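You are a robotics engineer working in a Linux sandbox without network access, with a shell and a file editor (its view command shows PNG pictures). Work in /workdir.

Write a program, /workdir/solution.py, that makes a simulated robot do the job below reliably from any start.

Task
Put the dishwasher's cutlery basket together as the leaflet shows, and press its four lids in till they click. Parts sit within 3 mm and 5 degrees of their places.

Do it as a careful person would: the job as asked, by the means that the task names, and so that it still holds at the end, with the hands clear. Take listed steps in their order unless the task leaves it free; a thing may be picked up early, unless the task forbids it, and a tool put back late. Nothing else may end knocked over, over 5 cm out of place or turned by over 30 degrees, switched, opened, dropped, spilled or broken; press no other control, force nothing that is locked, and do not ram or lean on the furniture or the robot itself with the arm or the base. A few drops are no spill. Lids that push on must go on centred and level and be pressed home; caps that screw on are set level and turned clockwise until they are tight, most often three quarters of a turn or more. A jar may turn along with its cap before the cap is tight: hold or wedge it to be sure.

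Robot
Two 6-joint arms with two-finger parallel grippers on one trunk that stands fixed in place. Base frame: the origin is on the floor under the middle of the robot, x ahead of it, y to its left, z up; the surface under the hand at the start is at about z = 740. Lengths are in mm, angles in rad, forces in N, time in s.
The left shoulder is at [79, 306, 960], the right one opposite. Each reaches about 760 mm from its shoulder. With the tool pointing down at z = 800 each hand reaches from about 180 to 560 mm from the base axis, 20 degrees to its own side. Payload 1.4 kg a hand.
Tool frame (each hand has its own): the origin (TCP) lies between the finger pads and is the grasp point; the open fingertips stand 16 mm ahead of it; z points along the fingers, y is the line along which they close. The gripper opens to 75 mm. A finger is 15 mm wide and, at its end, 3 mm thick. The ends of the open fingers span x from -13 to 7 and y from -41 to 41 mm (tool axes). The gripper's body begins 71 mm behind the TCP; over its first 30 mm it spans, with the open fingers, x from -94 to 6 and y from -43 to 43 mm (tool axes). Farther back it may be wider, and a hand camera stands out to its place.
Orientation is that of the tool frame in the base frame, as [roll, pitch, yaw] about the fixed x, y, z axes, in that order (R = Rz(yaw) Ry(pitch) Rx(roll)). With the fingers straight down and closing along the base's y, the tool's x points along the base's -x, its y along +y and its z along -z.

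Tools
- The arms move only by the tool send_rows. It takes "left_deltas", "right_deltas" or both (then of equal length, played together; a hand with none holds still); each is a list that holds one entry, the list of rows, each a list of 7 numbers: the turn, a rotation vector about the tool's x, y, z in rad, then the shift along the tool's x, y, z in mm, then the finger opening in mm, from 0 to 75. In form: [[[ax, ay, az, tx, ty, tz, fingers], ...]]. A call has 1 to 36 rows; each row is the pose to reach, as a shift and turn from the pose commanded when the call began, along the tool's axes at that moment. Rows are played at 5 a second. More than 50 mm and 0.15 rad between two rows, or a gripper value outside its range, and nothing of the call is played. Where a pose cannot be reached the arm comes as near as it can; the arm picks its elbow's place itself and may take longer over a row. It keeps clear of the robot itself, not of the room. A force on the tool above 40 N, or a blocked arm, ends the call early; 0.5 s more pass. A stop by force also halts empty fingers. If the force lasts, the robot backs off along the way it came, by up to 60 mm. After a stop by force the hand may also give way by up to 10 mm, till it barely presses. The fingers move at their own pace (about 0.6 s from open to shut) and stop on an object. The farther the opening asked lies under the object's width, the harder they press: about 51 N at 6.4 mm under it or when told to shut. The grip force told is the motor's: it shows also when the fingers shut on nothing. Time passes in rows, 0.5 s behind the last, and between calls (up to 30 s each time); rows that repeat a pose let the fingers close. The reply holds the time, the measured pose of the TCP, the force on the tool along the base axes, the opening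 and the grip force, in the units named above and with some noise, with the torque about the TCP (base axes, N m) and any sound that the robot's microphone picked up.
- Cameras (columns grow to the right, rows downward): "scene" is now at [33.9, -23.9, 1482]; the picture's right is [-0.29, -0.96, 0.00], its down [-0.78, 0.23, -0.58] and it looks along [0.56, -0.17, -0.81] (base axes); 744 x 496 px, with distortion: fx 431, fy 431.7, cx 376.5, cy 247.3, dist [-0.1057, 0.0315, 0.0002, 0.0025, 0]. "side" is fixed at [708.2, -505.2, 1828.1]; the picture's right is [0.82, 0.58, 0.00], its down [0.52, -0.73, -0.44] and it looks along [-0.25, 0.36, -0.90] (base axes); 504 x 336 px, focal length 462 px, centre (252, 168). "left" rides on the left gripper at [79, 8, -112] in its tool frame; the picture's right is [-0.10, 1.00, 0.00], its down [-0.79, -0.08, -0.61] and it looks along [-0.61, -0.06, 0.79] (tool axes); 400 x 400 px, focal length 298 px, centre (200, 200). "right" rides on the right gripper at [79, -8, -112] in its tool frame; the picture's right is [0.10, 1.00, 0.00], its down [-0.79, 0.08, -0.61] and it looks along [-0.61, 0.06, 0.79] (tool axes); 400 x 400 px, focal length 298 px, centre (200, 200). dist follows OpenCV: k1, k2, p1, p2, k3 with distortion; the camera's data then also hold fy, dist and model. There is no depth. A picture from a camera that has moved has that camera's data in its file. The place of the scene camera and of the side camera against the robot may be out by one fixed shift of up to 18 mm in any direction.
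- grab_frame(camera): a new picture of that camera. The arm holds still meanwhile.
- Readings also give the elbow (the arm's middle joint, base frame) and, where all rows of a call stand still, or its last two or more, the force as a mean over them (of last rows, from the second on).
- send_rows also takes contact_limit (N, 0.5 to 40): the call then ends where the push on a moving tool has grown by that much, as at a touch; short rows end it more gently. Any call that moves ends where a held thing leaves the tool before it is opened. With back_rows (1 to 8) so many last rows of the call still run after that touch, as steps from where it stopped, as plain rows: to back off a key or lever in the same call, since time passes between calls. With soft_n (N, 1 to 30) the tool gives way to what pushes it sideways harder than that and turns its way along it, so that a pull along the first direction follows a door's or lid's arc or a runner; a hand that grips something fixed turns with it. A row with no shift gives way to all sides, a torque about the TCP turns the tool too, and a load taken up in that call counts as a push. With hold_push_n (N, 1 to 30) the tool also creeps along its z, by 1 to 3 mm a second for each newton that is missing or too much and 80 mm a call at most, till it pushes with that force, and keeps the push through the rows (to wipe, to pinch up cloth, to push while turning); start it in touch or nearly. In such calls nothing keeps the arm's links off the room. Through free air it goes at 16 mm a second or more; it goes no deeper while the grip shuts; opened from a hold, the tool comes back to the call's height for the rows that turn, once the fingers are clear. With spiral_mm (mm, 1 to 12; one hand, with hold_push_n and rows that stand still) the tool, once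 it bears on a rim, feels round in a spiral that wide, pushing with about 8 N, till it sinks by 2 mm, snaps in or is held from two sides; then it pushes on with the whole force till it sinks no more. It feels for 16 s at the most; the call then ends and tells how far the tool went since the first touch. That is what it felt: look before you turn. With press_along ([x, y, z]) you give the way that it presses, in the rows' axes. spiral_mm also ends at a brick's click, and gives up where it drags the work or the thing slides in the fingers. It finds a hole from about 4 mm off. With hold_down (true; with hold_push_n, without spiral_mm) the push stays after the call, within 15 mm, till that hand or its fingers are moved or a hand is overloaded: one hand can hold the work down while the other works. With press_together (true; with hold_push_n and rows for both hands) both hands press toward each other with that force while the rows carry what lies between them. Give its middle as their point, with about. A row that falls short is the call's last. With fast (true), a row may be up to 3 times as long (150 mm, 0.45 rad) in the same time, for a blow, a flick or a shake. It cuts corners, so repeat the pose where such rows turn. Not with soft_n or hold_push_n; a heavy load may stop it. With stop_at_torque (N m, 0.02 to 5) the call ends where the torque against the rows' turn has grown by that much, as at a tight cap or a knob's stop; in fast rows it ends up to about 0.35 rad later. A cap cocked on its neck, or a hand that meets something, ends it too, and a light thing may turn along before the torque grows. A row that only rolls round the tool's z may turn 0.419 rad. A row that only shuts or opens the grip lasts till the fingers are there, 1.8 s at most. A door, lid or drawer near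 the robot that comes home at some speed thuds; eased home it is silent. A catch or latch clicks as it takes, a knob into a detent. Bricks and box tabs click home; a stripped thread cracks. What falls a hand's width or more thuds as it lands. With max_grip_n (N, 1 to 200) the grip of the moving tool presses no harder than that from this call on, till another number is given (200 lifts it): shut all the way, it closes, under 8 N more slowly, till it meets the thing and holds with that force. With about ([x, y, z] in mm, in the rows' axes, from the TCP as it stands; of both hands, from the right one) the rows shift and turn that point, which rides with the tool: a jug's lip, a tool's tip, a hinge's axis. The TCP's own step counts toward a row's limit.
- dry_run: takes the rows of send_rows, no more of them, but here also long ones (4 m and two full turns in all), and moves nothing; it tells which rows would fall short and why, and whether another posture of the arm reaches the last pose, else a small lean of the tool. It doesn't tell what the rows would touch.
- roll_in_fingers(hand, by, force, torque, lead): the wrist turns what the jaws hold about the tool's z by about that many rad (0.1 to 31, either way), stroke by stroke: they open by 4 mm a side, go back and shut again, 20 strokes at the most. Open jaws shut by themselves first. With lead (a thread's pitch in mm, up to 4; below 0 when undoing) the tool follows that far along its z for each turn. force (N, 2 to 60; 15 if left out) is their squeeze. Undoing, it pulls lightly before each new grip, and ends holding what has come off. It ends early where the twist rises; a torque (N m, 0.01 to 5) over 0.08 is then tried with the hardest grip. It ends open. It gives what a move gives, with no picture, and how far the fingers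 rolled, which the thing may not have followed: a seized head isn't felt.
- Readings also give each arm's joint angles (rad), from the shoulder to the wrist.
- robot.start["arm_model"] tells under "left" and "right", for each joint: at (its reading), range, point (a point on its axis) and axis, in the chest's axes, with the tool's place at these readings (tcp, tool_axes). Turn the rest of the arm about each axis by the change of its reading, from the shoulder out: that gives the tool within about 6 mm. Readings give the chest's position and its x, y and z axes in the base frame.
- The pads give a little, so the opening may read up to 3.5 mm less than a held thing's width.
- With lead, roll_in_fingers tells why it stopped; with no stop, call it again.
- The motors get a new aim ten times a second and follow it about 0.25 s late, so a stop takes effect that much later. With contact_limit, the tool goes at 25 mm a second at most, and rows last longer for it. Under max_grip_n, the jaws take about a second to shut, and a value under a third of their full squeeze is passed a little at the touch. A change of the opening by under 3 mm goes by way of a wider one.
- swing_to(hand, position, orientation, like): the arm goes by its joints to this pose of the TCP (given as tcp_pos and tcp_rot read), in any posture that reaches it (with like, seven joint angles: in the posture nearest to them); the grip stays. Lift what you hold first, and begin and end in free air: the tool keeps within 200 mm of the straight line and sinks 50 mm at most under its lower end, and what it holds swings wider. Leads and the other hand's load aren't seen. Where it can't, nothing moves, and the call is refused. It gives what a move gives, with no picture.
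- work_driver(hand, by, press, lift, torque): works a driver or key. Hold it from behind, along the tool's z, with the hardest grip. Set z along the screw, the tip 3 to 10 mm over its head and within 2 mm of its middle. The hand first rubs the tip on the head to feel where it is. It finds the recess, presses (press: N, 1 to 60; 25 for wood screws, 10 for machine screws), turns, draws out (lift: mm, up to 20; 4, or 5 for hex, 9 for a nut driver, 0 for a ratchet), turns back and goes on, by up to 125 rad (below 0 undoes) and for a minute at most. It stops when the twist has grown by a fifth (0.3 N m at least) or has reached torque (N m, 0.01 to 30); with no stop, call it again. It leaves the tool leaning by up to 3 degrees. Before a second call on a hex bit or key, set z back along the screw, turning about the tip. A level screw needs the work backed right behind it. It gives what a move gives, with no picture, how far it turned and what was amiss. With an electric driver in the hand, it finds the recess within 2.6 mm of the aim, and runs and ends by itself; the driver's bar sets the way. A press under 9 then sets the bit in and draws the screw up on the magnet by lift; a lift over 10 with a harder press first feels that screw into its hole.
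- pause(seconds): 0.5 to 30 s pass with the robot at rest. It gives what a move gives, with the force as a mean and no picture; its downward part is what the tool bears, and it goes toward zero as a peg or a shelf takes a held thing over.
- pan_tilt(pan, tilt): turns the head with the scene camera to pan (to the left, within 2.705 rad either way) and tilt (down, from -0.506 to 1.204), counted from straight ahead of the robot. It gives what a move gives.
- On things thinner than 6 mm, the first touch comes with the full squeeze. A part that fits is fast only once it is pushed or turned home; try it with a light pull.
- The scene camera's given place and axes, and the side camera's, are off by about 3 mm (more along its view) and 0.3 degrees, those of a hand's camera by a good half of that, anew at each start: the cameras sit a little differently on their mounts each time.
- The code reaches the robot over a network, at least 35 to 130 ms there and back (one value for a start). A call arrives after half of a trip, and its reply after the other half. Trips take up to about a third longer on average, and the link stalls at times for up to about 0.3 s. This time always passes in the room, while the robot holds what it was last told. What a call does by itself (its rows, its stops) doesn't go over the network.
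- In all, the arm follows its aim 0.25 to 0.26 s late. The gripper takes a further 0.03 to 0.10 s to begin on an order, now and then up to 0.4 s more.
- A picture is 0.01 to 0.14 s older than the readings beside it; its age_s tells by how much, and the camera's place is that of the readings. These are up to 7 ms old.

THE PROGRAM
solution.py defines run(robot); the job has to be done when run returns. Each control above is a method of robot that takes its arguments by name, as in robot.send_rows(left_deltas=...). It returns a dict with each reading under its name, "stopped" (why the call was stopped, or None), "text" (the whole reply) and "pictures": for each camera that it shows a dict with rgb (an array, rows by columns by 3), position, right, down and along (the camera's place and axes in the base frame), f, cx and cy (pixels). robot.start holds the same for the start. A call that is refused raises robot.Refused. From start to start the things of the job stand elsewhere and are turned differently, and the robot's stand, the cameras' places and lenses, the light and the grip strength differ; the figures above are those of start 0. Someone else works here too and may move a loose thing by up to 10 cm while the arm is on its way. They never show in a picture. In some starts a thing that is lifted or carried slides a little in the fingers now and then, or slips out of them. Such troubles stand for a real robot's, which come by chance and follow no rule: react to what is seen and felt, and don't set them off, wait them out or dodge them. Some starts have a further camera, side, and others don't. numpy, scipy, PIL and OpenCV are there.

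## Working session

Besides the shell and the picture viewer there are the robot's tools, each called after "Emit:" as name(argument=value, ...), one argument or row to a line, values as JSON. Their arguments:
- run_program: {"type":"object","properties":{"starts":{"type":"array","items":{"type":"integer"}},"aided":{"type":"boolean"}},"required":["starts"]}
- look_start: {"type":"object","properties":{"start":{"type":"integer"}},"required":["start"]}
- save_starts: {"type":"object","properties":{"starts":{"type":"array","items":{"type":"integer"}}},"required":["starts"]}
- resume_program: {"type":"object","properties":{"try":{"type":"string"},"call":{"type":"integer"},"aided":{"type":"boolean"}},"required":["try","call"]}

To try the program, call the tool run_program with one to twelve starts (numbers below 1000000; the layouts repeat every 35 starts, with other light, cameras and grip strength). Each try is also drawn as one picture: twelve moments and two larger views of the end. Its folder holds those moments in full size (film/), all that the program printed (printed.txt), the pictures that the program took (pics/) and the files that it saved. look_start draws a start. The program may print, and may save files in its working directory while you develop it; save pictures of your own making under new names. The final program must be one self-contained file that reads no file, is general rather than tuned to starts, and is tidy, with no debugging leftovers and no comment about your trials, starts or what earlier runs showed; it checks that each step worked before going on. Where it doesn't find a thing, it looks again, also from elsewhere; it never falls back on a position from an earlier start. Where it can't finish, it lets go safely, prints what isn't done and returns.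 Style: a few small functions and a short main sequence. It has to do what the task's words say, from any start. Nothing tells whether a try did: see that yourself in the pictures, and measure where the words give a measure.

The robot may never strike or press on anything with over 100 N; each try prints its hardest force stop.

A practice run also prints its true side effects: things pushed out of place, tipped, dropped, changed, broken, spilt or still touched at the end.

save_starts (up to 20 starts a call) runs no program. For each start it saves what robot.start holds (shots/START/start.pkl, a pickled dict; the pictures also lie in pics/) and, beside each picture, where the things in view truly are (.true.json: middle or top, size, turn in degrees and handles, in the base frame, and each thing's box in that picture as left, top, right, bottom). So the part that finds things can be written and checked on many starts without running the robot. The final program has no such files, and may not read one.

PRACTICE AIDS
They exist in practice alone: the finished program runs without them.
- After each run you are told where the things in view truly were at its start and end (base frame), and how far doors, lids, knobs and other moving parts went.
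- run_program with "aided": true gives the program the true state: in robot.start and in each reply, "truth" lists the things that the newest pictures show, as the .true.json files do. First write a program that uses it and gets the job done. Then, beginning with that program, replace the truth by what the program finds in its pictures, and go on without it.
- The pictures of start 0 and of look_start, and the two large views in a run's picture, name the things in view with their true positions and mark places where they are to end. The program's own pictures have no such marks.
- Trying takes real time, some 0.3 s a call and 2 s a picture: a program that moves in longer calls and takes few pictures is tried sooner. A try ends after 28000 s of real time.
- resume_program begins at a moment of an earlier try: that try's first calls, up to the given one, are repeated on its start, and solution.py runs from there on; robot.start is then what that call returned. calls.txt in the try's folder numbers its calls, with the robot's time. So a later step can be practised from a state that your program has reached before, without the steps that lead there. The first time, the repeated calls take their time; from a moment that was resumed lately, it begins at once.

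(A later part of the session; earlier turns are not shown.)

```bash
cd /workdir && ls && wc -l src/*.py devtools.py exp4.py && cat src/a_geometry.py src/b_parts.py
```

```text
__pycache__
build.sh
cl.py
core.py
dev.py
devtools.py
ex.py
exp1.py
exp2.py
exp3.py
exp4.py
fake.py
fk.sh
geo.py
kin.py
lay.py
lg.sh
mont.py
old
pics
runs
shapes.py
shots
solution.py
src
start0
sv.py
t1.py
t2.py
t3.py
t4.py
t5.py
t6.py
truth.json
up.py
v
vis.py
   81 src/a_geometry.py
  134 src/b_parts.py
  149 src/c_vision.py
  182 src/d_arm.py
  106 src/e_cell.py
  351 src/g_job.py
   40 devtools.py
   33 exp4.py
 1076 total
import collections
import functools
import itertools
import re

import cv2
import numpy as np
from scipy.linalg import block_diag
from scipy.ndimage import gaussian_filter1d
from scipy.spatial.transform import Rotation

TABLE = 740.0
DEG = np.pi / 180


# ---------------------------------------------------------------- poses (4 x 4 matrices, singly or stacked)

def shift(x=0.0, y=0.0, z=0.0):
    T = np.tile(np.eye(4), np.broadcast(x, y, z).shape + (1, 1))
    T[..., 0, 3], T[..., 1, 3], T[..., 2, 3] = x, y, z
    return T


def turn(axis, angle):
    i, j = ('xyz'.index(axis) + 1) % 3, ('xyz'.index(axis) + 2) % 3
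    T = np.tile(np.eye(4), np.shape(angle) + (1, 1))
    T[..., i, i], T[..., i, j], T[..., j, i], T[..., j, j] = np.cos(angle), -np.sin(angle), np.sin(angle), np.cos(angle)
    return T


def twist(x):
    T = shift(*np.moveaxis(np.asarray(x)[..., 3:], -1, 0))
    T[..., :3, :3] = Rotation.from_rotvec(np.asarray(x)[..., :3]).as_matrix()
    return T


def untwist(T):
    return np.concatenate([Rotation.from_matrix(T[..., :3, :3]).as_rotvec(), T[..., :3, 3]], -1)


def inv(T):
    return np.linalg.inv(T)


def apply(T, points):
    return np.asarray(points, float) @ np.swapaxes(T[..., :3, :3], -1, -2) + (T[..., None, :3, 3] if T.ndim > 2 else T[:3, 3])


def downward(heading, lean):
    """Tool axes with the fingers down, the hand facing along heading and the tips leaning forward."""
    return turn('z', heading) @ turn('y', np.pi - np.asarray(lean))


# ---------------------------------------------------------------- arm kinematics

UPPER, FORE, CRANK, WRIST = 264.0, 252.2, 0.24, 74.0
FLANGE = shift(44, 0, 166.3)
STIFFNESS = np.array([80, 80, 80, 10, 10, 10])  # N m per rad
LOW, HIGH = np.array([-2.5, -1.53, 0.3, -1.536, -1.536, -2.059]), np.array([2.5, 2.06, 3.05, 1.536, 1.536, 2.059])


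def forward(q):
    """Tool pose, seen from the shoulder, at joint angles q."""
    q = np.moveaxis(q, -1, 0)
    return (turn('z', q[0]) @ shift(x=20) @ turn('y', q[1]) @ shift(z=UPPER) @ turn('y', q[2] - CRANK) @ shift(z=FORE)
            @ turn('y', q[3] + CRANK) @ shift(z=WRIST) @ turn('x', q[4]) @ turn('z', q[5]) @ FLANGE)


def backward(T):
    """Joint angles for a tool pose seen from the shoulder, and the room (rad) left to the nearest limit."""
    wrist = T @ inv(FLANGE)
    pan = np.arctan2(wrist[..., 1, 3], wrist[..., 0, 3])
    M = turn('z', -pan) @ wrist
    pitch = np.arctan2(M[..., 0, 2], M[..., 2, 2]) % (2 * np.pi)
    out, up = M[..., 0, 3] - 20 - WRIST * np.sin(pitch), M[..., 2, 3] - WRIST * np.cos(pitch)
    cosine = (out ** 2 + up ** 2 - UPPER ** 2 - FORE ** 2) / (2 * UPPER * FORE)
    bend = np.arccos(np.clip(cosine, -1, 1))
    lift = np.arctan2(out, up) - np.arctan2(FORE * np.sin(bend), UPPER + FORE * np.cos(bend))
    q = np.stack([pan, lift, bend + CRANK, pitch - lift - bend - CRANK, -np.arcsin(np.clip(M[..., 1, 2], -1, 1)),
                  np.arctan2(M[..., 1, 0], M[..., 1, 1])], -1)
    return q, np.minimum(np.minimum(q - LOW, HIGH - q).min(-1), 2 * (0.97 - cosine))


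# ---------------------------------------------------------------- the parts, built of boxes about the middle of their underside

def box(x, y, z):
    return np.sort(np.array([x, y, z], float).T, axis=0)


def lattice(x, y, z, cells, bar=2.6, frame=4.0):
    whole, bars = box(x, y, z), []
    for axis in np.flatnonzero(cells):
        lo, hi = whole[:, axis]
        middles = np.linspace(lo + frame, hi - frame, cells[axis] + 1)[1:-1]
        for span in [(lo, lo + frame), (hi - frame, hi)] + [(m - bar / 2, m + bar / 2) for m in middles]:
            bars.append(whole.copy())
            bars[-1][:, axis] = span
    return bars


def mirrored(boxes, *axes):
    for axis in axes:
        boxes = boxes + [np.sort(b * (1 - 2 * np.eye(3)[axis]), axis=0) for b in boxes]
    return boxes


def pinch(x, y, z, heading, leans):
    """Tool poses with the fingertips at a point of a part."""
    return shift(x, y, z) @ downward(heading * DEG, np.array(leans) * DEG) @ shift(z=-16)


def both_ways(poses):
    """Every part looks the same when turned half round."""
    return (np.asarray(poses)[..., None, :, :] @ turn('z', np.array([0, np.pi]))).reshape(-1, 4, 4)


class Kind:
    """Fine boxes for seeing, coarse ones for keeping clear, ways to hold it, and the seats that it offers."""

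    def __init__(self, name, boxes, solids, grips=(), width=0.0, seats=()):
        self.name, self.boxes, self.solids, self.grips = name, boxes, solids, np.array(grips)
        self.width, self.seats = width, seats
        self.half = np.max(solids, (0, 1)) * (1, 1, 0)


PLATE = (-1.5, 1.5)
DIVIDER = Kind('divider',
               lattice((-51.5, 51.5), PLATE, (0, 41), (10, 0, 3)) + mirrored(lattice((2.5, 51.5), PLATE, (41, 83), (4, 0, 4)), 0),
               [box((-51.5, 51.5), PLATE, (0, 83))], pinch(-24, 0, 66, 0, range(5, 31, 5)), 3)
HANDLE = Kind('handle',
              lattice((-97.5, 97.5), PLATE, (43, 92), (20, 0, 4)) + [box((-39, 39), (-4.5, 4.5), (122, 133.5))]
              + mirrored(lattice((2.5, 46.75), PLATE, (0, 43), (4, 0, 4)) + lattice((51.75, 97.5), PLATE, (0, 43), (4, 0, 4))
                         + [box((28, 36), PLATE, (92, 122))], 0),
              [box((-97.5, 97.5), PLATE, (0, 92)), box((-39, 39), (-5, 5), (92, 134))], pinch(-77, 0, 76, 0, (20, 25, 30)), 3)
LID = Kind('lid', lattice((-45.5, 45.5), (-24.5, 24.5), (0, 8), (6, 3, 0)) + [box((-3.25, 3.25), (-12, 12), (8, 22))],
           [box((-45.5, 45.5), (-24.5, 24.5), (0, 8)), box((-3.25, 3.25), (-12, 12), (8, 22))],
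           [*pinch(0, 6, 11.5, 90, (5, 13, 21)), *pinch(0, -6, 11.5, 90, (22, 30))], 6.5)
RACK = Kind('rack', [box((-40, 40), (-62, 62), (0, 6))] + mirrored([box((-40, 40), y, (6, 22)) for y in ((2, 38), (42, 62))], 1),
            [box((-40, 40), (-62, 62), (0, 22))], seats=[(DIVIDER, shift(0, y, 6)) for y in (-40, 0, 40)])
STAND = Kind('stand', [box((-80, 80), (-22, 22), (0, 6))] + mirrored([box((-80, 80), (2, 22), (6, 22))], 1),
             [box((-80, 80), (-22, 22), (0, 22))], seats=[(HANDLE, shift(z=6))])
BASKET = Kind('basket',
              lattice((-101, 101), (-55, 55), (0, 3), (24, 13, 0))
              + mirrored(lattice((-101, 101), (52.5, 55), (3, 83), (20, 0, 7)) + [box((-101, 101), (52.5, 55), (83, 95))], 1)
              + mirrored(lattice((98.5, 101), (-52.5, 52.5), (3, 83), (0, 10, 7)) + [box((98.5, 101), (-55, 55), (83, 95))], 0)
              + mirrored([box((2.1, 4.6), (48, 52.5), (3, 92)), box((44.65, 47.15), (48, 52.5), (3, 83)),
                          box((51.35, 53.85), (48, 52.5), (3, 83)), box((94, 98.5), (2.1, 4.6), (3, 83)),
                          box((4.6, 20), (48.5, 52.5), (82, 86)), box((94.5, 98.5), (20, 52.5), (82, 86))], 0, 1),
              mirrored([box((-101, 101), (52.5, 55), (0, 95)), box((98.5, 101), (-55, 55), (0, 95))], 0, 1),
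              [grip for side in (-1, 1) for at in ((-74, side * 53.75, 83, 0), (side * 99.75, -14, 87, 90))
               for grip in pinch(*at, (10, 20, 30))], 2.5,
              [(DIVIDER, shift(x, 0, 3) @ turn('z', np.pi / 2)) for x in (-49.25, 0, 49.25)] + [(HANDLE, shift(z=3))]
              + [(LID, shift(x, y, 86)) for x in (-51.5, 51.5) for y in (-27, 27)])


STEP, PIECE = 1.5, 20.0


class Shape:
    """A kind with some of its seats filled: its boxes, and points along their edges, grouped in short pieces."""

    def __init__(self, kind, filled):
        bodies = [(kind, np.eye(4))] + [kind.seats[i] for i in filled]
        self.boxes, self.solids = (np.vstack([np.sort(apply(T, getattr(k, name)), axis=1) for k, T in bodies]) for name in ('boxes', 'solids'))
        self.points = np.vstack([apply(T, edges(k)[0]) for k, T in bodies])
        self.tangent, self.u, self.v = np.concatenate([edges(k)[1] @ T[:3, :3].T for k, T in bodies], 1)
        self.piece = np.concatenate([edges(k)[2] * 9 + i for i, (k, _) in enumerate(bodies)])
        self.long = np.bincount(self.piece)[self.piece] * STEP > .88 * PIECE
        self.skin = np.vstack([edge_points(b, 8.0)[:, :3] for b in self.solids])


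@functools.cache
def edges(kind):
    """Points on a kind's outer edges; the edge's direction and its faces' normals at each; the piece that it belongs to."""
    rows = np.unique(np.vstack([edge_points(b, STEP) for b in kind.boxes]), axis=0)
    tangent, u, v = (np.eye(3)[(rows[:, 3].astype(int) + i) % 3] for i in range(3))
    u, v, keep = u * rows[:, 4:5], v * rows[:, 5:6], np.ones(len(rows), bool)
    for probe in rows[:, :3] + .1 * np.array([u + v, u - v, v - u]):
        for b in kind.boxes:
            keep &= ~((probe > b[0]) & (probe < b[1])).all(1)
    key = np.c_[np.where(tangent > 0, np.round(rows[:, :3] / PIECE), rows[:, :3]), rows[:, 3:]][keep]
    return rows[keep, :3], np.array([tangent, u, v])[:, keep], np.unique(key, axis=0, return_inverse=True)[1].ravel()


def edge_points(b, step):
    """Rows of x, y, z, the edge's axis and the outward signs of its two faces."""
    rows = []
    for axis, side_j, side_k in itertools.product(range(3), (0, 1), (0, 1)):
        j, k = (axis + 1) % 3, (axis + 2) % 3
        ticks = (np.arange(np.ceil(b[0, axis] / step - .3), np.floor(b[1, axis] / step - .7) + 1) + .5) * step
        rows.append(np.tile([0., 0, 0, axis, 2 * side_j - 1, 2 * side_k - 1], (len(ticks), 1)))
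        rows[-1][:, axis], rows[-1][:, j], rows[-1][:, k] = ticks, b[side_j, j], b[side_k, k]
    return np.vstack(rows)


@functools.cache
def shape_of(kind, filled=frozenset()):
    return Shape(kind, filled)


def finger(opening, side):
    """Points on the four long edges of a finger, in the tool frame."""
    return np.array([(x, side * (opening / 2 + y), 16 - h) for h in range(0, 76, 5) for x in (5, -3 - 1.1 * h) for y in (0, 3 + .3 * h)])


@functools.cache
def hand(opening):
    bodies = (box((-94, 6), (-43, 43), (-101, -71)), box((65, 108), (-25, 25), (-140, -106)), box((-84, -4), (-40, 40), (-200, -150)))
    return np.vstack([finger(opening, 1), finger(opening, -1)] + [edge_points(b, 14.0)[:, :3] for b in bodies])


def gap(points, boxes):
    """The least distance from a set of points (or from each of several sets) to some boxes."""
    points = points[..., None, :]
    return np.sqrt(((points - np.clip(points, boxes[:, 0], boxes[:, 1])) ** 2).sum(-1).min((-1, -2)))
```

```bash
cd /workdir && cat src/c_vision.py src/d_arm.py
```

```text
# ---------------------------------------------------------------- seeing: the parts' edges are fitted to the hand cameras' pictures

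def hidden(boxes, eye, points):
    slope = (1 / (points - eye + 1e-9)).astype(np.float32)
    corners = (boxes - eye).astype(np.float32)
    enter = np.zeros((len(points), len(boxes)), np.float32)
    leave = np.ones_like(enter)
    for axis in range(3):
        a, b = np.outer(slope[:, axis], corners[:, 0, axis]), np.outer(slope[:, axis], corners[:, 1, axis])
        enter, leave = np.maximum(enter, np.minimum(a, b)), np.minimum(leave, np.maximum(a, b))
    return (enter < leave).any(1)


class View:
    """A hand camera's picture. All poses here are in that hand's tool frame."""

    def __init__(self, picture, mount, opening):
        self.rgb, self.mount = picture['rgb'], mount
        self.focal, self.centre = picture['f'], np.array([picture['cx'], picture['cy']]) - .5
        light = np.log(self.rgb.astype(np.float32) + 15)
        grey = cv2.GaussianBlur(light.mean(2), (0, 0), .6)
        tint = cv2.GaussianBlur(light[..., 0] - light[..., 2], (0, 0), .8) * 1.5
        slope = np.dstack([cv2.Sobel(plane, cv2.CV_32F, dx, 1 - dx, ksize=1) for plane in (grey, tint) for dx in (1, 0)])
        energy = cv2.GaussianBlur((slope ** 2).sum(2), (0, 0), 2.5)
        self.free = np.ones(grey.shape, np.uint8)
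        self.free[int(self.project([[6, 0, -62]])[0, 1]):] = 0
        for side in (-1, 1):
            cv2.fillConvexPoly(self.free, cv2.convexHull(self.project(finger(opening, side)).astype(np.int32)), 0)
        self.free = cv2.erode(self.free, np.ones((7, 7), np.uint8), borderValue=0)
        self.slope = slope / np.sqrt(energy + .03 ** 2)[..., None] * self.free[..., None]

    def project(self, points):
        local = apply(inv(self.mount), points)
        return local[..., :2] / np.maximum(local[..., 2:], 1) * self.focal + self.centre

    def sees(self, points):
        pixel = np.clip(np.round(self.project(points)), 0, np.array(self.free.shape[::-1]) - 1).astype(int)
        return self.free[pixel[..., 1], pixel[..., 0]] > 0

    def visible(self, shape, T, others=()):
        """Which edge points show, with other (shape, pose) pairs in the way."""
        eye = self.mount[:3, 3]
        to_eye = apply(inv(T), eye) - shape.points
        points = apply(T, shape.points + .05 * (shape.u + shape.v))
        shown = (((to_eye * shape.u).sum(1) > 0) | ((to_eye * shape.v).sum(1) > 0)) & self.sees(points)
        for body, place in [*others, (shape, T)]:
            local_eye, local = apply(inv(place), eye), apply(inv(place), points)
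            behind = shown & hidden(np.array([[body.boxes.min((0, 1)), body.boxes.max((0, 1))]]), local_eye, local)
            shown[behind] = ~hidden(body.boxes, local_eye, local[behind])
        return np.flatnonzero(shown)

    def profiles(self, shape, T, shown, reach):
        """Per piece of edge: contrast against sideways offset, that offset's rate with the pose, and a weight."""
        shown = shown[np.argsort(shape.piece[shown], kind='stable')]
        points = shape.points[shown]
        pixel = self.project(apply(T, points))
        along = (self.project(apply(T, points + .1 * shape.tangent[shown])) - pixel) * 10 * STEP
        length = np.linalg.norm(along, axis=1) + 1e-9
        normal = (along[:, ::-1] * [-1, 1] / length[:, None]).astype(np.float32)
        rate = ((self.project(apply(T @ twist(np.eye(6) * 1e-4), points)) - pixel) * normal).sum(2).T * 1e4
        offsets = np.arange(-reach, reach + .1, .5, dtype=np.float32)
        found = cv2.remap(self.slope, pixel[:, None].astype(np.float32) + offsets[:, None] * normal[:, None], None, cv2.INTER_LINEAR)
        across = found[..., 0::2] * normal[:, None, :1] + found[..., 1::2] * normal[:, None, 1:]
        starts = np.flatnonzero(np.diff(shape.piece[shown], prepend=-1))
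        share = (length / np.repeat(np.add.reduceat(length, starts), np.diff(starts, append=len(length)))).astype(np.float32)
        strength = np.minimum((np.add.reduceat(across * share[:, None, None], starts) ** 2).sum(2), 2)
        strength -= gaussian_filter1d(strength, 8, axis=1, mode='reflect')
        cell = tuple(np.clip(pixel[:, ::-1], 0, np.array(self.free.shape) - 1).astype(int).T)
        crowd = np.zeros(self.free.shape, np.float32)
        np.add.at(crowd, cell, length)
        weight = np.add.reduceat(length / np.maximum(cv2.GaussianBlur(crowd, (0, 0), 2)[cell] * 5, 1), starts) / 30
        return strength, np.add.reduceat(rate * share[:, None], starts), weight


def climb(profiles, spread, start, x, blurs, keep):
    """Lets a swarm of pose changes x climb the edge profiles; gives the best distinct ones with their scores."""
    strength, rate, weight = profiles
    rate, weight = (rate @ spread).astype(np.float32), weight.astype(np.float32)
    reach, base = (strength.shape[1] - 1) / 4, np.arange(len(weight), dtype=np.int32) * strength.shape[1]

    def judge(x):
        at = np.clip(2 * (x.astype(np.float32) @ rate.T + reach), 0, 4 * reach - .01)
        index = at.astype(np.int32)
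        at -= index
        index += base
        value = (smooth[index] * (1 - at) + smooth[index + 1] * at) @ weight - .5 * ((x + start) ** 2).sum(1)
        return value, ((slope[index] * (1 - at) + slope[index + 1] * at) * weight) @ rate - (x + start)

    for blur in blurs:
        smooth = gaussian_filter1d(strength, 2 * blur + .1, axis=1, mode='constant')
        slope = np.gradient(smooth, .5, axis=1)
        curve = np.abs(np.gradient(slope, .5, axis=1)).mean(1) @ weight / weight.sum()
        smooth, slope = smooth.ravel(), slope.ravel()
        solve, gain = inv((rate.T * weight) @ rate * curve + np.eye(6)), np.ones((len(x), 1))
        score, uphill = judge(x)
        for _ in range(7):
            trial = x + gain * (uphill @ solve)
            new_score, new_uphill = judge(trial)
            better = (new_score > score)[:, None]
            x, uphill, gain = np.where(better, trial, x), np.where(better, new_uphill, uphill), gain * np.where(better, 1.5, .3)
            score = np.maximum(score, new_score)
        best = np.argsort(-score)[:max(len(x) // 2, keep)]
        x, score = x[best], score[best]
    picks = []
    for i in range(len(x)):
        if len(picks) < keep and (np.abs((x[picks] - x[i]) @ rate.T).mean(1) > .7).all():
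            picks.append(i)
    return start + x[picks], score[picks]


Fit = collections.namedtuple('Fit', 'pose score quality noise')


def fit(view, shape, guess, cov, others=()):
    """The pose near guess (whose error has covariance cov) at which the shape's edges best match the picture."""
    spread, random, zero = np.linalg.cholesky(cov), np.random.default_rng(0), np.zeros(6)

    def polish(x, shown, size, count):
        profiles = view.profiles(shape, guess @ twist(spread @ x), shown, 10)
        rate = profiles[1] @ spread
        steps = random.normal(size=(count, 6)) @ np.linalg.cholesky(inv(rate.T @ rate / len(rate) * 6 / size ** 2 + np.eye(6))).T
        steps[0] = 0
        xs, scores = climb(profiles, spread, x, steps, (.6, .3, 0), 1)
        return scores[0], xs[0], profiles

    shown, starts = view.visible(shape, guess, others), [zero]
    outline = shown[shape.long[shown]]
    if len(outline) > 20:
        scatter = np.median(np.linalg.norm(view.profiles(shape, guess, outline, 1)[1] @ spread, axis=1))
        profiles = view.profiles(shape, guess, outline, int(np.clip(3 * scatter + 5, 8, 60)))
        for blurs in ((3, 1.5, .7), (1.5, .7)):
            starts += list(climb(profiles, spread, zero, random.normal(size=(300, 6)), blurs, 3)[0])
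    if len(shown) > 20:
        x = max((polish(x, shown, 3, 60) for x in starts), key=lambda result: result[0])[1]
        shown = view.visible(shape, guess @ twist(spread @ x), others)
    if len(shown) <= 20:
        return Fit(guess, 0.0, 0.0, cov)
    score, x, (_, rate, weight) = polish(polish(x, shown, 3, 100)[1], shown, .5, 4)
    noise = inv((rate.T * weight) @ rate * min(1, 20 / weight.sum()) + inv(doubt(30, 100)))
    return Fit(guess @ twist(spread @ x), score, score / weight.sum(), noise)


def doubt(degrees, mm, about=(0, 0, 0)):
    """Covariance of a pose that may be turned (about a point) and shifted by so much along each axis."""
    spread = np.diag(np.r_[np.ones(3) * degrees * DEG, np.ones(3) * mm])
    spread[3:, :3] = np.cross(about, spread[:3, :3]).T
    return spread @ spread.T


# ---------------------------------------------------------------- what is believed about the arms' errors and the things' places

class Belief:
    """A Kalman filter over rows of six numbers: each corrects a pose or an arm's joint readings."""

    def __init__(self):
        self.x, self.cov = np.zeros((0, 6)), np.zeros((0, 0))

    def add(self, cov):
        self.x, self.cov = np.vstack([self.x, np.zeros(6)]), block_diag(self.cov, cov)
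        return len(self.x) - 1

    def loosen(self, row, cov, forget=False):
        span = slice(6 * row, 6 * row + 6)
        if forget:
            self.x[row] = self.cov[span] = self.cov[:, span] = 0
        self.cov[span, span] += cov

    def predict(self, model, x):
        nudged = x + np.eye(x.size).reshape(-1, *x.shape) * 1e-5
        return model(x), untwist(inv(model(x)) @ model(nudged)).T * 1e5

    def absorb(self, model, seen, noise):
        x = self.x
        for _ in range(3):
            pose, rate = self.predict(model, x)
            gain = self.cov @ rate.T @ inv(rate @ self.cov @ rate.T + noise)
            x = self.x + (gain @ (untwist(inv(pose) @ seen) + rate @ (x - self.x).ravel())).reshape(-1, 6)
        cov = self.cov - gain @ rate @ self.cov
        self.x, self.cov = x, (cov + cov.T) / 2


def resting(degrees, mm):
    """The doubt about a thing that stands level on the table."""
    return doubt([.05, .05, degrees], [mm, mm, .1])


class Thing:
    """A thing on the table."""

    def __init__(self, belief, kind, place, filled=()):
        self.belief, self.kind, self.filled = belief, kind, frozenset(filled)
        self.origin, self.row = place, belief.add(resting(10, 30))

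    def put(self, place, cov):
        self.origin = place
        self.belief.loosen(self.row, cov, forget=True)

    def pose(self, x=None):
        return self.origin @ twist((self.belief.x if x is None else x)[..., self.row, :])

    @property
    def shape(self):
        return shape_of(self.kind, self.filled)


class Load:
    """A part in a hand. Its row of the belief tells how it has slid, in the tool frame."""

    def __init__(self, arm, kind, grip):
        self.arm, self.kind, self.shape, self.origin, self.row = arm, kind, shape_of(kind), inv(grip), arm.load_row
        arm.belief.loosen(self.row, doubt([.7, 1, .7], [.7, 1.5, .7]), forget=True)

    def pose(self, x=None):
        return self.arm.pose(x) @ twist((self.arm.belief.x if x is None else x)[..., self.row, :]) @ self.origin

    @property
    def grip(self):
        return inv(self.pose()) @ self.arm.pose()


# ---------------------------------------------------------------- an arm

class Trouble(Exception):
    pass


def between(a, b, step=8.0):
    """Poses on the straight way from a (left out) to b."""
    way = untwist(inv(a) @ b)
    count = int(max(np.linalg.norm(way[3:]) / step, np.linalg.norm(way[:3]) / step * 200)) + 1
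    return a @ twist(np.outer(np.arange(1, count + 1) / count, way))


def apart(a, b):
    """The distance (mm) and the angle (degrees) between two poses."""
    cosine = ((a[..., :3, :3] * b[..., :3, :3]).sum((-1, -2)) - 1) / 2
    return np.linalg.norm((a - b)[..., :3, 3], axis=-1), np.arccos(np.clip(cosine, -1, 1)) / DEG


class Arm:
    def __init__(self, robot, belief, name, side):
        self.robot, self.belief, self.name, self.side = robot, belief, name, side
        self.shoulder = shift(*robot.start['chest position']) @ shift(60, 300 * side)
        self.rows = [belief.add(doubt(.1, 2)), belief.add(np.eye(6) * .035 ** 2), belief.add(doubt(.4, 2.5))]
        self.lag, self.bias = np.array([3.5, 12, 5, 6, 6, 5]) / 1000, np.zeros(6)
        self.opening, self.clicked, self.load, self.load_row = 75.0, False, None, belief.add(doubt(1, 1))
        self.read(robot.start)
        self.aim = self.q
        picture = robot.start['pictures'][name]
        self.mount = inv(self.shoulder @ forward(self.q)) @ shift(*picture['position'])
        self.mount[:3, :3] = self.mount[:3, :3] @ Rotation.from_matrix(np.c_[picture['right'], picture['down'], picture['along']]).as_matrix()

    def read(self, reply):
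        tool = shift(*reply[self.name + '_tcp_pos'])
        tool[:3, :3] = Rotation.from_euler('xyz', reply[self.name + '_tcp_rot']).as_matrix()
        self.reply, self.q, self.width = reply, backward(inv(self.shoulder) @ tool)[0], reply[self.name + '_grip_width']
        self.clicked |= bool(re.search('heard:.*(snap|click)', reply['text']))

    def pose(self, x=None, q=None):
        """Where the tool truly is at the joint readings q."""
        base, joints, tool = np.moveaxis((self.belief.x if x is None else x)[..., self.rows, :], -2, 0)
        return self.shoulder @ twist(base) @ forward((self.q if q is None else q) + joints) @ twist(tool)

    def solve(self, poses):
        base, joints, tool = self.belief.x[self.rows]
        q, room = backward(inv(self.shoulder @ twist(base)) @ poses @ inv(twist(tool)))
        return q - joints, room

    def send(self, aims):
        """Plays joint aims as rows; tells whether all of them were played."""
        poses = [self.shoulder @ forward(self.aim)]
        for pose in self.shoulder @ forward(aims):
            mm, degrees = apart(poses[-1], pose)
            poses += list(between(poses[-1], pose, 25)) if mm > 48 or degrees > 8.4 else [pose]
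        for first in range(0, len(poses) - 1, 36):
            deltas = untwist(inv(poses[first]) @ np.array(poses[first + 1:first + 37]))
            self.read(self.robot.send_rows(**{self.name + '_deltas': [[[*map(float, row), float(self.opening)] for row in deltas]]}))
            if self.reply['stopped'] or 'out of reach' in self.reply['text']:
                self.aim = self.q
                return False
        self.aim = aims[-1]
        return True

    def follow(self, path, push=None):
        """Follows joint angles, leading each joint by its friction. In free air that lead is learnt; in touch the load is pushed down (N)."""
        path = np.clip(np.vstack([path, path[-1]]), LOW + .03, HIGH - .03)
        self.belief.loosen(self.rows[1], np.eye(6) * (.0005 ** 2 + .004 ** 2 * np.abs(path[-1] - self.q).max()))
        if push:
            heights = (self.pose(q=self.q + np.eye(7, 6, -1) * 1e-5) @ inv(self.load.grip))[:, 2, 3]
            path = path - (heights[1:] - heights[0]) * 100 * push / STIFFNESS
        steps = np.diff(np.vstack([self.q, path]), axis=0) / .002
        ways = np.array(list(itertools.accumulate(steps, lambda way, step: np.clip(way + step, -1, 1), initial=np.zeros(6)))[1:])
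        before = self.q, self.aim  #DBG
        done = self.send(path + self.bias + self.lag * ways)
        JOINTS(self.name, *before, path, ways[-1], self.aim, self.q, push, self.load is not None)  #DBG
        if done and push is None:
            short = np.clip(path[-1] - self.q, -.01, .01) * np.abs(ways[-1])
            self.lag, self.bias = np.clip(self.lag + .2 * short * ways[-1], .002, .02), np.clip(self.bias + .2 * short, -.02, .02)
        return done

    def path(self, poses, step=8.0):
        """Joint angles along straight lines through some poses."""
        path, room = self.solve(np.vstack([between(a, b, step) for a, b in zip(poses, poses[1:])]))
        if room[-1] < 0:
            raise Trouble('a pose is out of reach')
        return path

    def line(self, *goals, step=8.0, push=None):
        return self.follow(self.path([self.pose(), *goals], step), push)

    def settle(self, goal, mm=1.0, step=8.0):
        for _ in range(3):
            self.line(goal, step=step)
            if apart(self.pose(), goal)[0] < mm:
                break

    def rise(self, mm):
        """Straight up, as far as the arm reaches."""
        path, room = self.solve(between(self.pose(), shift(z=mm) @ self.pose(), 12))
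        path = path[np.cumprod(room > .02) > 0]
        if len(path):
            self.follow(path)

    def fingers(self, opening):
        self.opening = opening
        self.send(np.array([self.aim] * 3))

    def look(self):
        return View(self.robot.grab_frame(camera=self.name)['pictures'][self.name], self.mount, self.width)
```

```bash
cd /workdir && cat src/e_cell.py devtools.py exp4.py build.sh
```

```text
# ---------------------------------------------------------------- the work cell: both arms and the things on the table

ROOM = np.array([box((-2000, 2000), (-2000, 2000), (0, TABLE)), box((-200, 155), (-500, 500), (0, 862))])
WHOLE_HAND = np.array([box((-100, 110), (-50, 50), (-260, 16))])
SEEN = .14


class Cell:
    def __init__(self, robot):
        self.belief, self.things = Belief(), []
        self.arms = [Arm(robot, self.belief, 'left', 1), Arm(robot, self.belief, 'right', -1)]

    def all(self, kind):
        return [thing for thing in self.things if thing.kind is kind]

    @property
    def basket(self):
        return self.all(BASKET)[0]

    def other(self, arm):
        return self.arms[1 - self.arms.index(arm)]

    def clearance(self, points, but=()):
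        return np.min([gap(points, ROOM)] + [gap(apply(inv(t.pose()), points), t.shape.solids) for t in self.things if t not in but], 0)

    def travel(self, arm, *goals):
        """Goes by the joints to the first goal, in an arc high enough to clear everything, and straight on to the others."""
        goal, room = arm.solve(goals[0])
        if room < 0:
            raise Trouble('a pose is out of reach')
        other, length = self.other(arm), apart(arm.pose(), goals[0])[0]
        body = np.vstack([hand(arm.opening)] + ([apply(inv(arm.load.grip), arm.load.shape.skin)] if arm.load else []))
        time = np.linspace(0, 1, int(max(np.abs(goal - arm.q).max() / .085, length / 30)) + 4)
        share, best = time ** 2 * (3 - 2 * time), (-np.inf, None)
        for arc in (0, .08, .16, .25, .35, .5):
            path = arm.q + np.outer(share, goal - arm.q) - np.outer(np.sin(np.pi * time), (0, arc, 0, 0, 0, 0))
            points = apply(arm.pose(q=path), body)
            gaps = np.minimum(self.clearance(points), gap(apply(inv(other.pose()), points), WHOLE_HAND))
            spare = (gaps - np.minimum(35, np.minimum(gaps[0] + .2 * length * share, gaps[-1] + .2 * length * (1 - share)))).min()
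            best = max(best, (spare, path), key=lambda pair: pair[0])
            if spare > -3:
                break
        LOG('travel', arm.name, fmt(goals[0]), 'arc', arc, 'spare', round(best[0], 1))  #DBG
        if not arm.follow(np.vstack([best[1][1:]] + ([arm.path(goals, 15)] if goals[1:] else []))):
            raise Trouble(f'the {arm.name} arm was stopped on its way')

    def park(self, arm):
        home = shift(260, 400 * arm.side, 1000) @ downward(0, 0)
        if apart(arm.pose(), home)[0] > 60:
            self.travel(arm, home)

    def vantage(self, arm, point, distance, facing=None):
        """An easy and free pose from which the camera sees a point past the fingers, if possible along a given line."""
        point, other = np.asarray(point, float), self.other(arm)
        ahead = np.arctan2(*(point - arm.shoulder[:3, 3])[1::-1])
        swing, lean, far = (grid.ravel() for grid in np.meshgrid(np.arange(-75, 76, 15), np.arange(-10, 46, 5), np.arange(.7, 1.25, .1)))
        ray = np.array([-.4, 0, .917])
        tools = shift(*point) @ downward(ahead + swing * DEG, lean * DEG) @ shift(*-(arm.mount[:3, 3] + np.outer(far * distance, ray)).T)
        room = arm.solve(tools)[1]
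        merit = 2 * np.minimum(room, .2) - np.abs(far - 1) - np.abs(swing) / 400 - np.abs(lean - 10) / 150
        if facing is not None:
            merit += 1.5 * np.abs(tools[:, :3, :3] @ ray @ facing)
        for i in np.argsort(-merit):
            points = apply(tools[i], hand(arm.opening))
            if (room[i] > .05 and points[:, 2].min() > TABLE + 70 and self.clearance(points) > 45
                    and gap(apply(inv(other.pose()), points), WHOLE_HAND) > 60):
                return tools[i]

    def glance(self, arm, point, distance, facing=None):
        """A view of a point from a vantage; None if the arm has none."""
        if not arm.load:
            arm.opening = 0.0
        tool = self.vantage(arm, point, distance, facing)
        if tool is not None:
            self.travel(arm, tool)
            return arm.look()

    def match(self, arm, view, thing):
        """Fits a thing where it is believed to be; gives the fit and the function that predicts it."""
        def model(x):
            return inv(arm.pose(x)) @ thing.pose(x)
        guess, rate = self.belief.predict(model, self.belief.x)
        bodies = self.things + [a.load for a in self.arms if a.load]
        others = [(t.shape, inv(arm.pose()) @ t.pose()) for t in bodies if t is not thing]
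        return fit(view, thing.shape, guess, 2 * rate @ self.belief.cov @ rate.T + doubt(.3, 1), others), model

    def see(self, arm, view, thing):
        """Corrects the belief by a view of a thing; tells whether the thing was there."""
        found, model = self.match(arm, view, thing)
        SHOW(self, arm, view, thing, found, model)  #DBG
        if found.quality > SEEN:
            self.belief.absorb(model, found.pose, found.noise + doubt(.1, .3))
        return found.quality > SEEN

    def confirm(self, arm, thing, view=None):
        self.belief.loosen(thing.row, resting(.3, .7))
        if not self.see(arm, view or arm.look(), thing):
            raise Lost(thing)


class Lost(Trouble):
    def __init__(self, thing):
        super().__init__(f'the {thing.kind.name} is not where it was')
        self.thing = thing


# appended to development builds only
import pickle,time,traceback
np.set_printoptions(precision=2,suppress=True,linewidth=200)
_T0=time.time();_LOG=[None];_N=[0];_ROBOT=[None];_NC=[0]
def LOG(*a):
    if _LOG[0] is None: _LOG[0]=open('log.txt','w')
    print(f'[{time.time()-_T0:4.0f} c{_NC[0]}]',*a,file=_LOG[0],flush=True)
def fmt(T): return f"{T[:3,3].round(1)} {Rotation.from_matrix(T[:3,:3]).as_euler('xyz',degrees=True).round(1)}"
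def draw(v,items,k=2,gain=.7,mask=False,others=()):
    im=cv2.resize((255*(v.rgb/255.)**gain).astype(np.uint8),None,fx=k,fy=k,interpolation=cv2.INTER_CUBIC)
    if mask:
        m=cv2.resize(v.free,None,fx=k,fy=k,interpolation=cv2.INTER_NEAREST); im[...,0][m==0]=np.minimum(im[...,0][m==0].astype(int)+50,255)
    for i,(sh,T) in enumerate(items):
        uv=((v.project(apply(T,sh.points[v.visible(sh,T,items[:i]+items[i+1:]+list(others))]))+.5)*k).astype(int)
        im[np.clip(uv[:,1],0,im.shape[0]-1),np.clip(uv[:,0],0,im.shape[1]-1)]=[(0,255,0),(255,0,0),(255,255,0),(0,255,255),(255,0,255)][i%5]
    return im[:int(305*k)]
def save(f,im): cv2.imwrite(f,im[...,::-1])
def true_pose(t): return shift(*t['centre'][:2],t['foot_top_z'][0])@turn('z',t['yaw']*DEG)
def SHOW(cell,arm,view,thing,found,model):
    _N[0]+=1
    g=model(cell.belief.x)
    LOG(f'  see#{_N[0]}',arm.name,type(thing).__name__,thing.kind.name,'s',round(float(found.score),1),'q',round(float(found.quality),2),'innov',untwist(inv(g)@found.pose)*([57]*3+[1]*3))
    bodies=cell.things+[a.load for a in cell.arms if a.load]
    pickle.dump(dict(rgb=view.rgb,mount=view.mount,focal=view.focal,centre=view.centre,width=arm.width,tool=arm.pose(),guess=g,pose=found.pose,kind=thing.kind.name,filled=getattr(thing,'filled',frozenset()),
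        others=[(t.kind.name,getattr(t,'filled',frozenset()),inv(arm.pose())@t.pose()) for t in bodies if t is not thing]),open(f's{_N[0]:03d}.pkl','wb'))
class Spy:
    def __init__(s,r): s.r=r;s.start=r.start;s.Refused=r.Refused;s.truth=r.start.get('truth')
    def __getattr__(s,n):
        def f(**k):
            _NC[0]+=1
            r=getattr(s.r,n)(**k)
            if r.get('truth'): s.truth=r['truth']
            ex=[l for l in r['text'].split('\n') if l.strip() and not l.startswith(('time','left','right','chest','head'))]
            if n!='grab_frame' and (ex or r['stopped']): LOG('  !!',r['stopped'],ex)
            return r
        return f
def JOINTS(*a):
    with open('joints.pkl','ab') as f: pickle.dump(a,f)
def run(robot):
    robot=Spy(robot)
    cell=Cell(robot);B=cell.belief;L,R=cell.arms
    import json
    TR=json.load(open('/workdir/truth.json'))
    b0=[t for t in robot.start['truth'] if 'basket' in t['name'] and 'lid' in t['name']][0]
    lay=min(TR,key=lambda l:min(np.abs(np.array(t['centre'])-b0['centre']).sum()+abs(t['yaw']-b0['yaw']) for t in l))
    tr=lambda n:[true_pose(t) for t in lay if n in t['name']]
    basket=Thing(B,BASKET,tr('cutlery basket')[0])
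    rack=Thing(B,RACK,shift(z=-6)@sorted(tr('basket divider'),key=lambda T:T[1,3])[1],(0,1,2))
    stand=Thing(B,STAND,shift(z=-6)@tr('basket handle')[0],(0,))
    lids=[Thing(B,LID,T) for T in tr('basket lid')]
    cell.things=lids+[basket,rack,stand]
    for t in cell.things: t.put(t.origin,resting(1,2))
    pts=np.vstack([footprint(t.kind,t.pose()) for t in cell.things])[:,:2];cell.area=np.array([pts.min(0),pts.max(0)])
    out=[]
    try:
        for a in(R,L):
            cell.park(cell.other(a))
            for x,y in((350,120),(520,200),(540,20)):
                v=cell.glance(a,(x,y*a.side,TABLE+(x>400)*40),380)
                for t in cell.things:
                    if v.sees(apply(inv(a.pose())@t.pose(),t.shape.skin)).mean()>.5: cell.see(a,v,t)
                out.append((a.name,a.q,v.rgb,a.mount,a.width))
        pickle.dump((out,B.x,[(t.kind.name,t.filled,t.pose()) for t in cell.things],[a.rows for a in cell.arms]),open('survey.pkl','wb'))
        for kind in [DIVIDER]*3+[HANDLE]+[LID]*4:
            LOG('=====',kind.name)
            install(cell,kind)
        for a in cell.arms: cell.park(a)
        print('done')
    except Exception as e:
        LOG(traceback.format_exc());print('FAIL',e)
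    print(round(time.time()-_T0),'s')
#!/bin/bash
# usage: build.sh [extra files]
cd /workdir; cat src/[a-z]_*.py "$@" > solution.py; python3 -m py_compile solution.py
```

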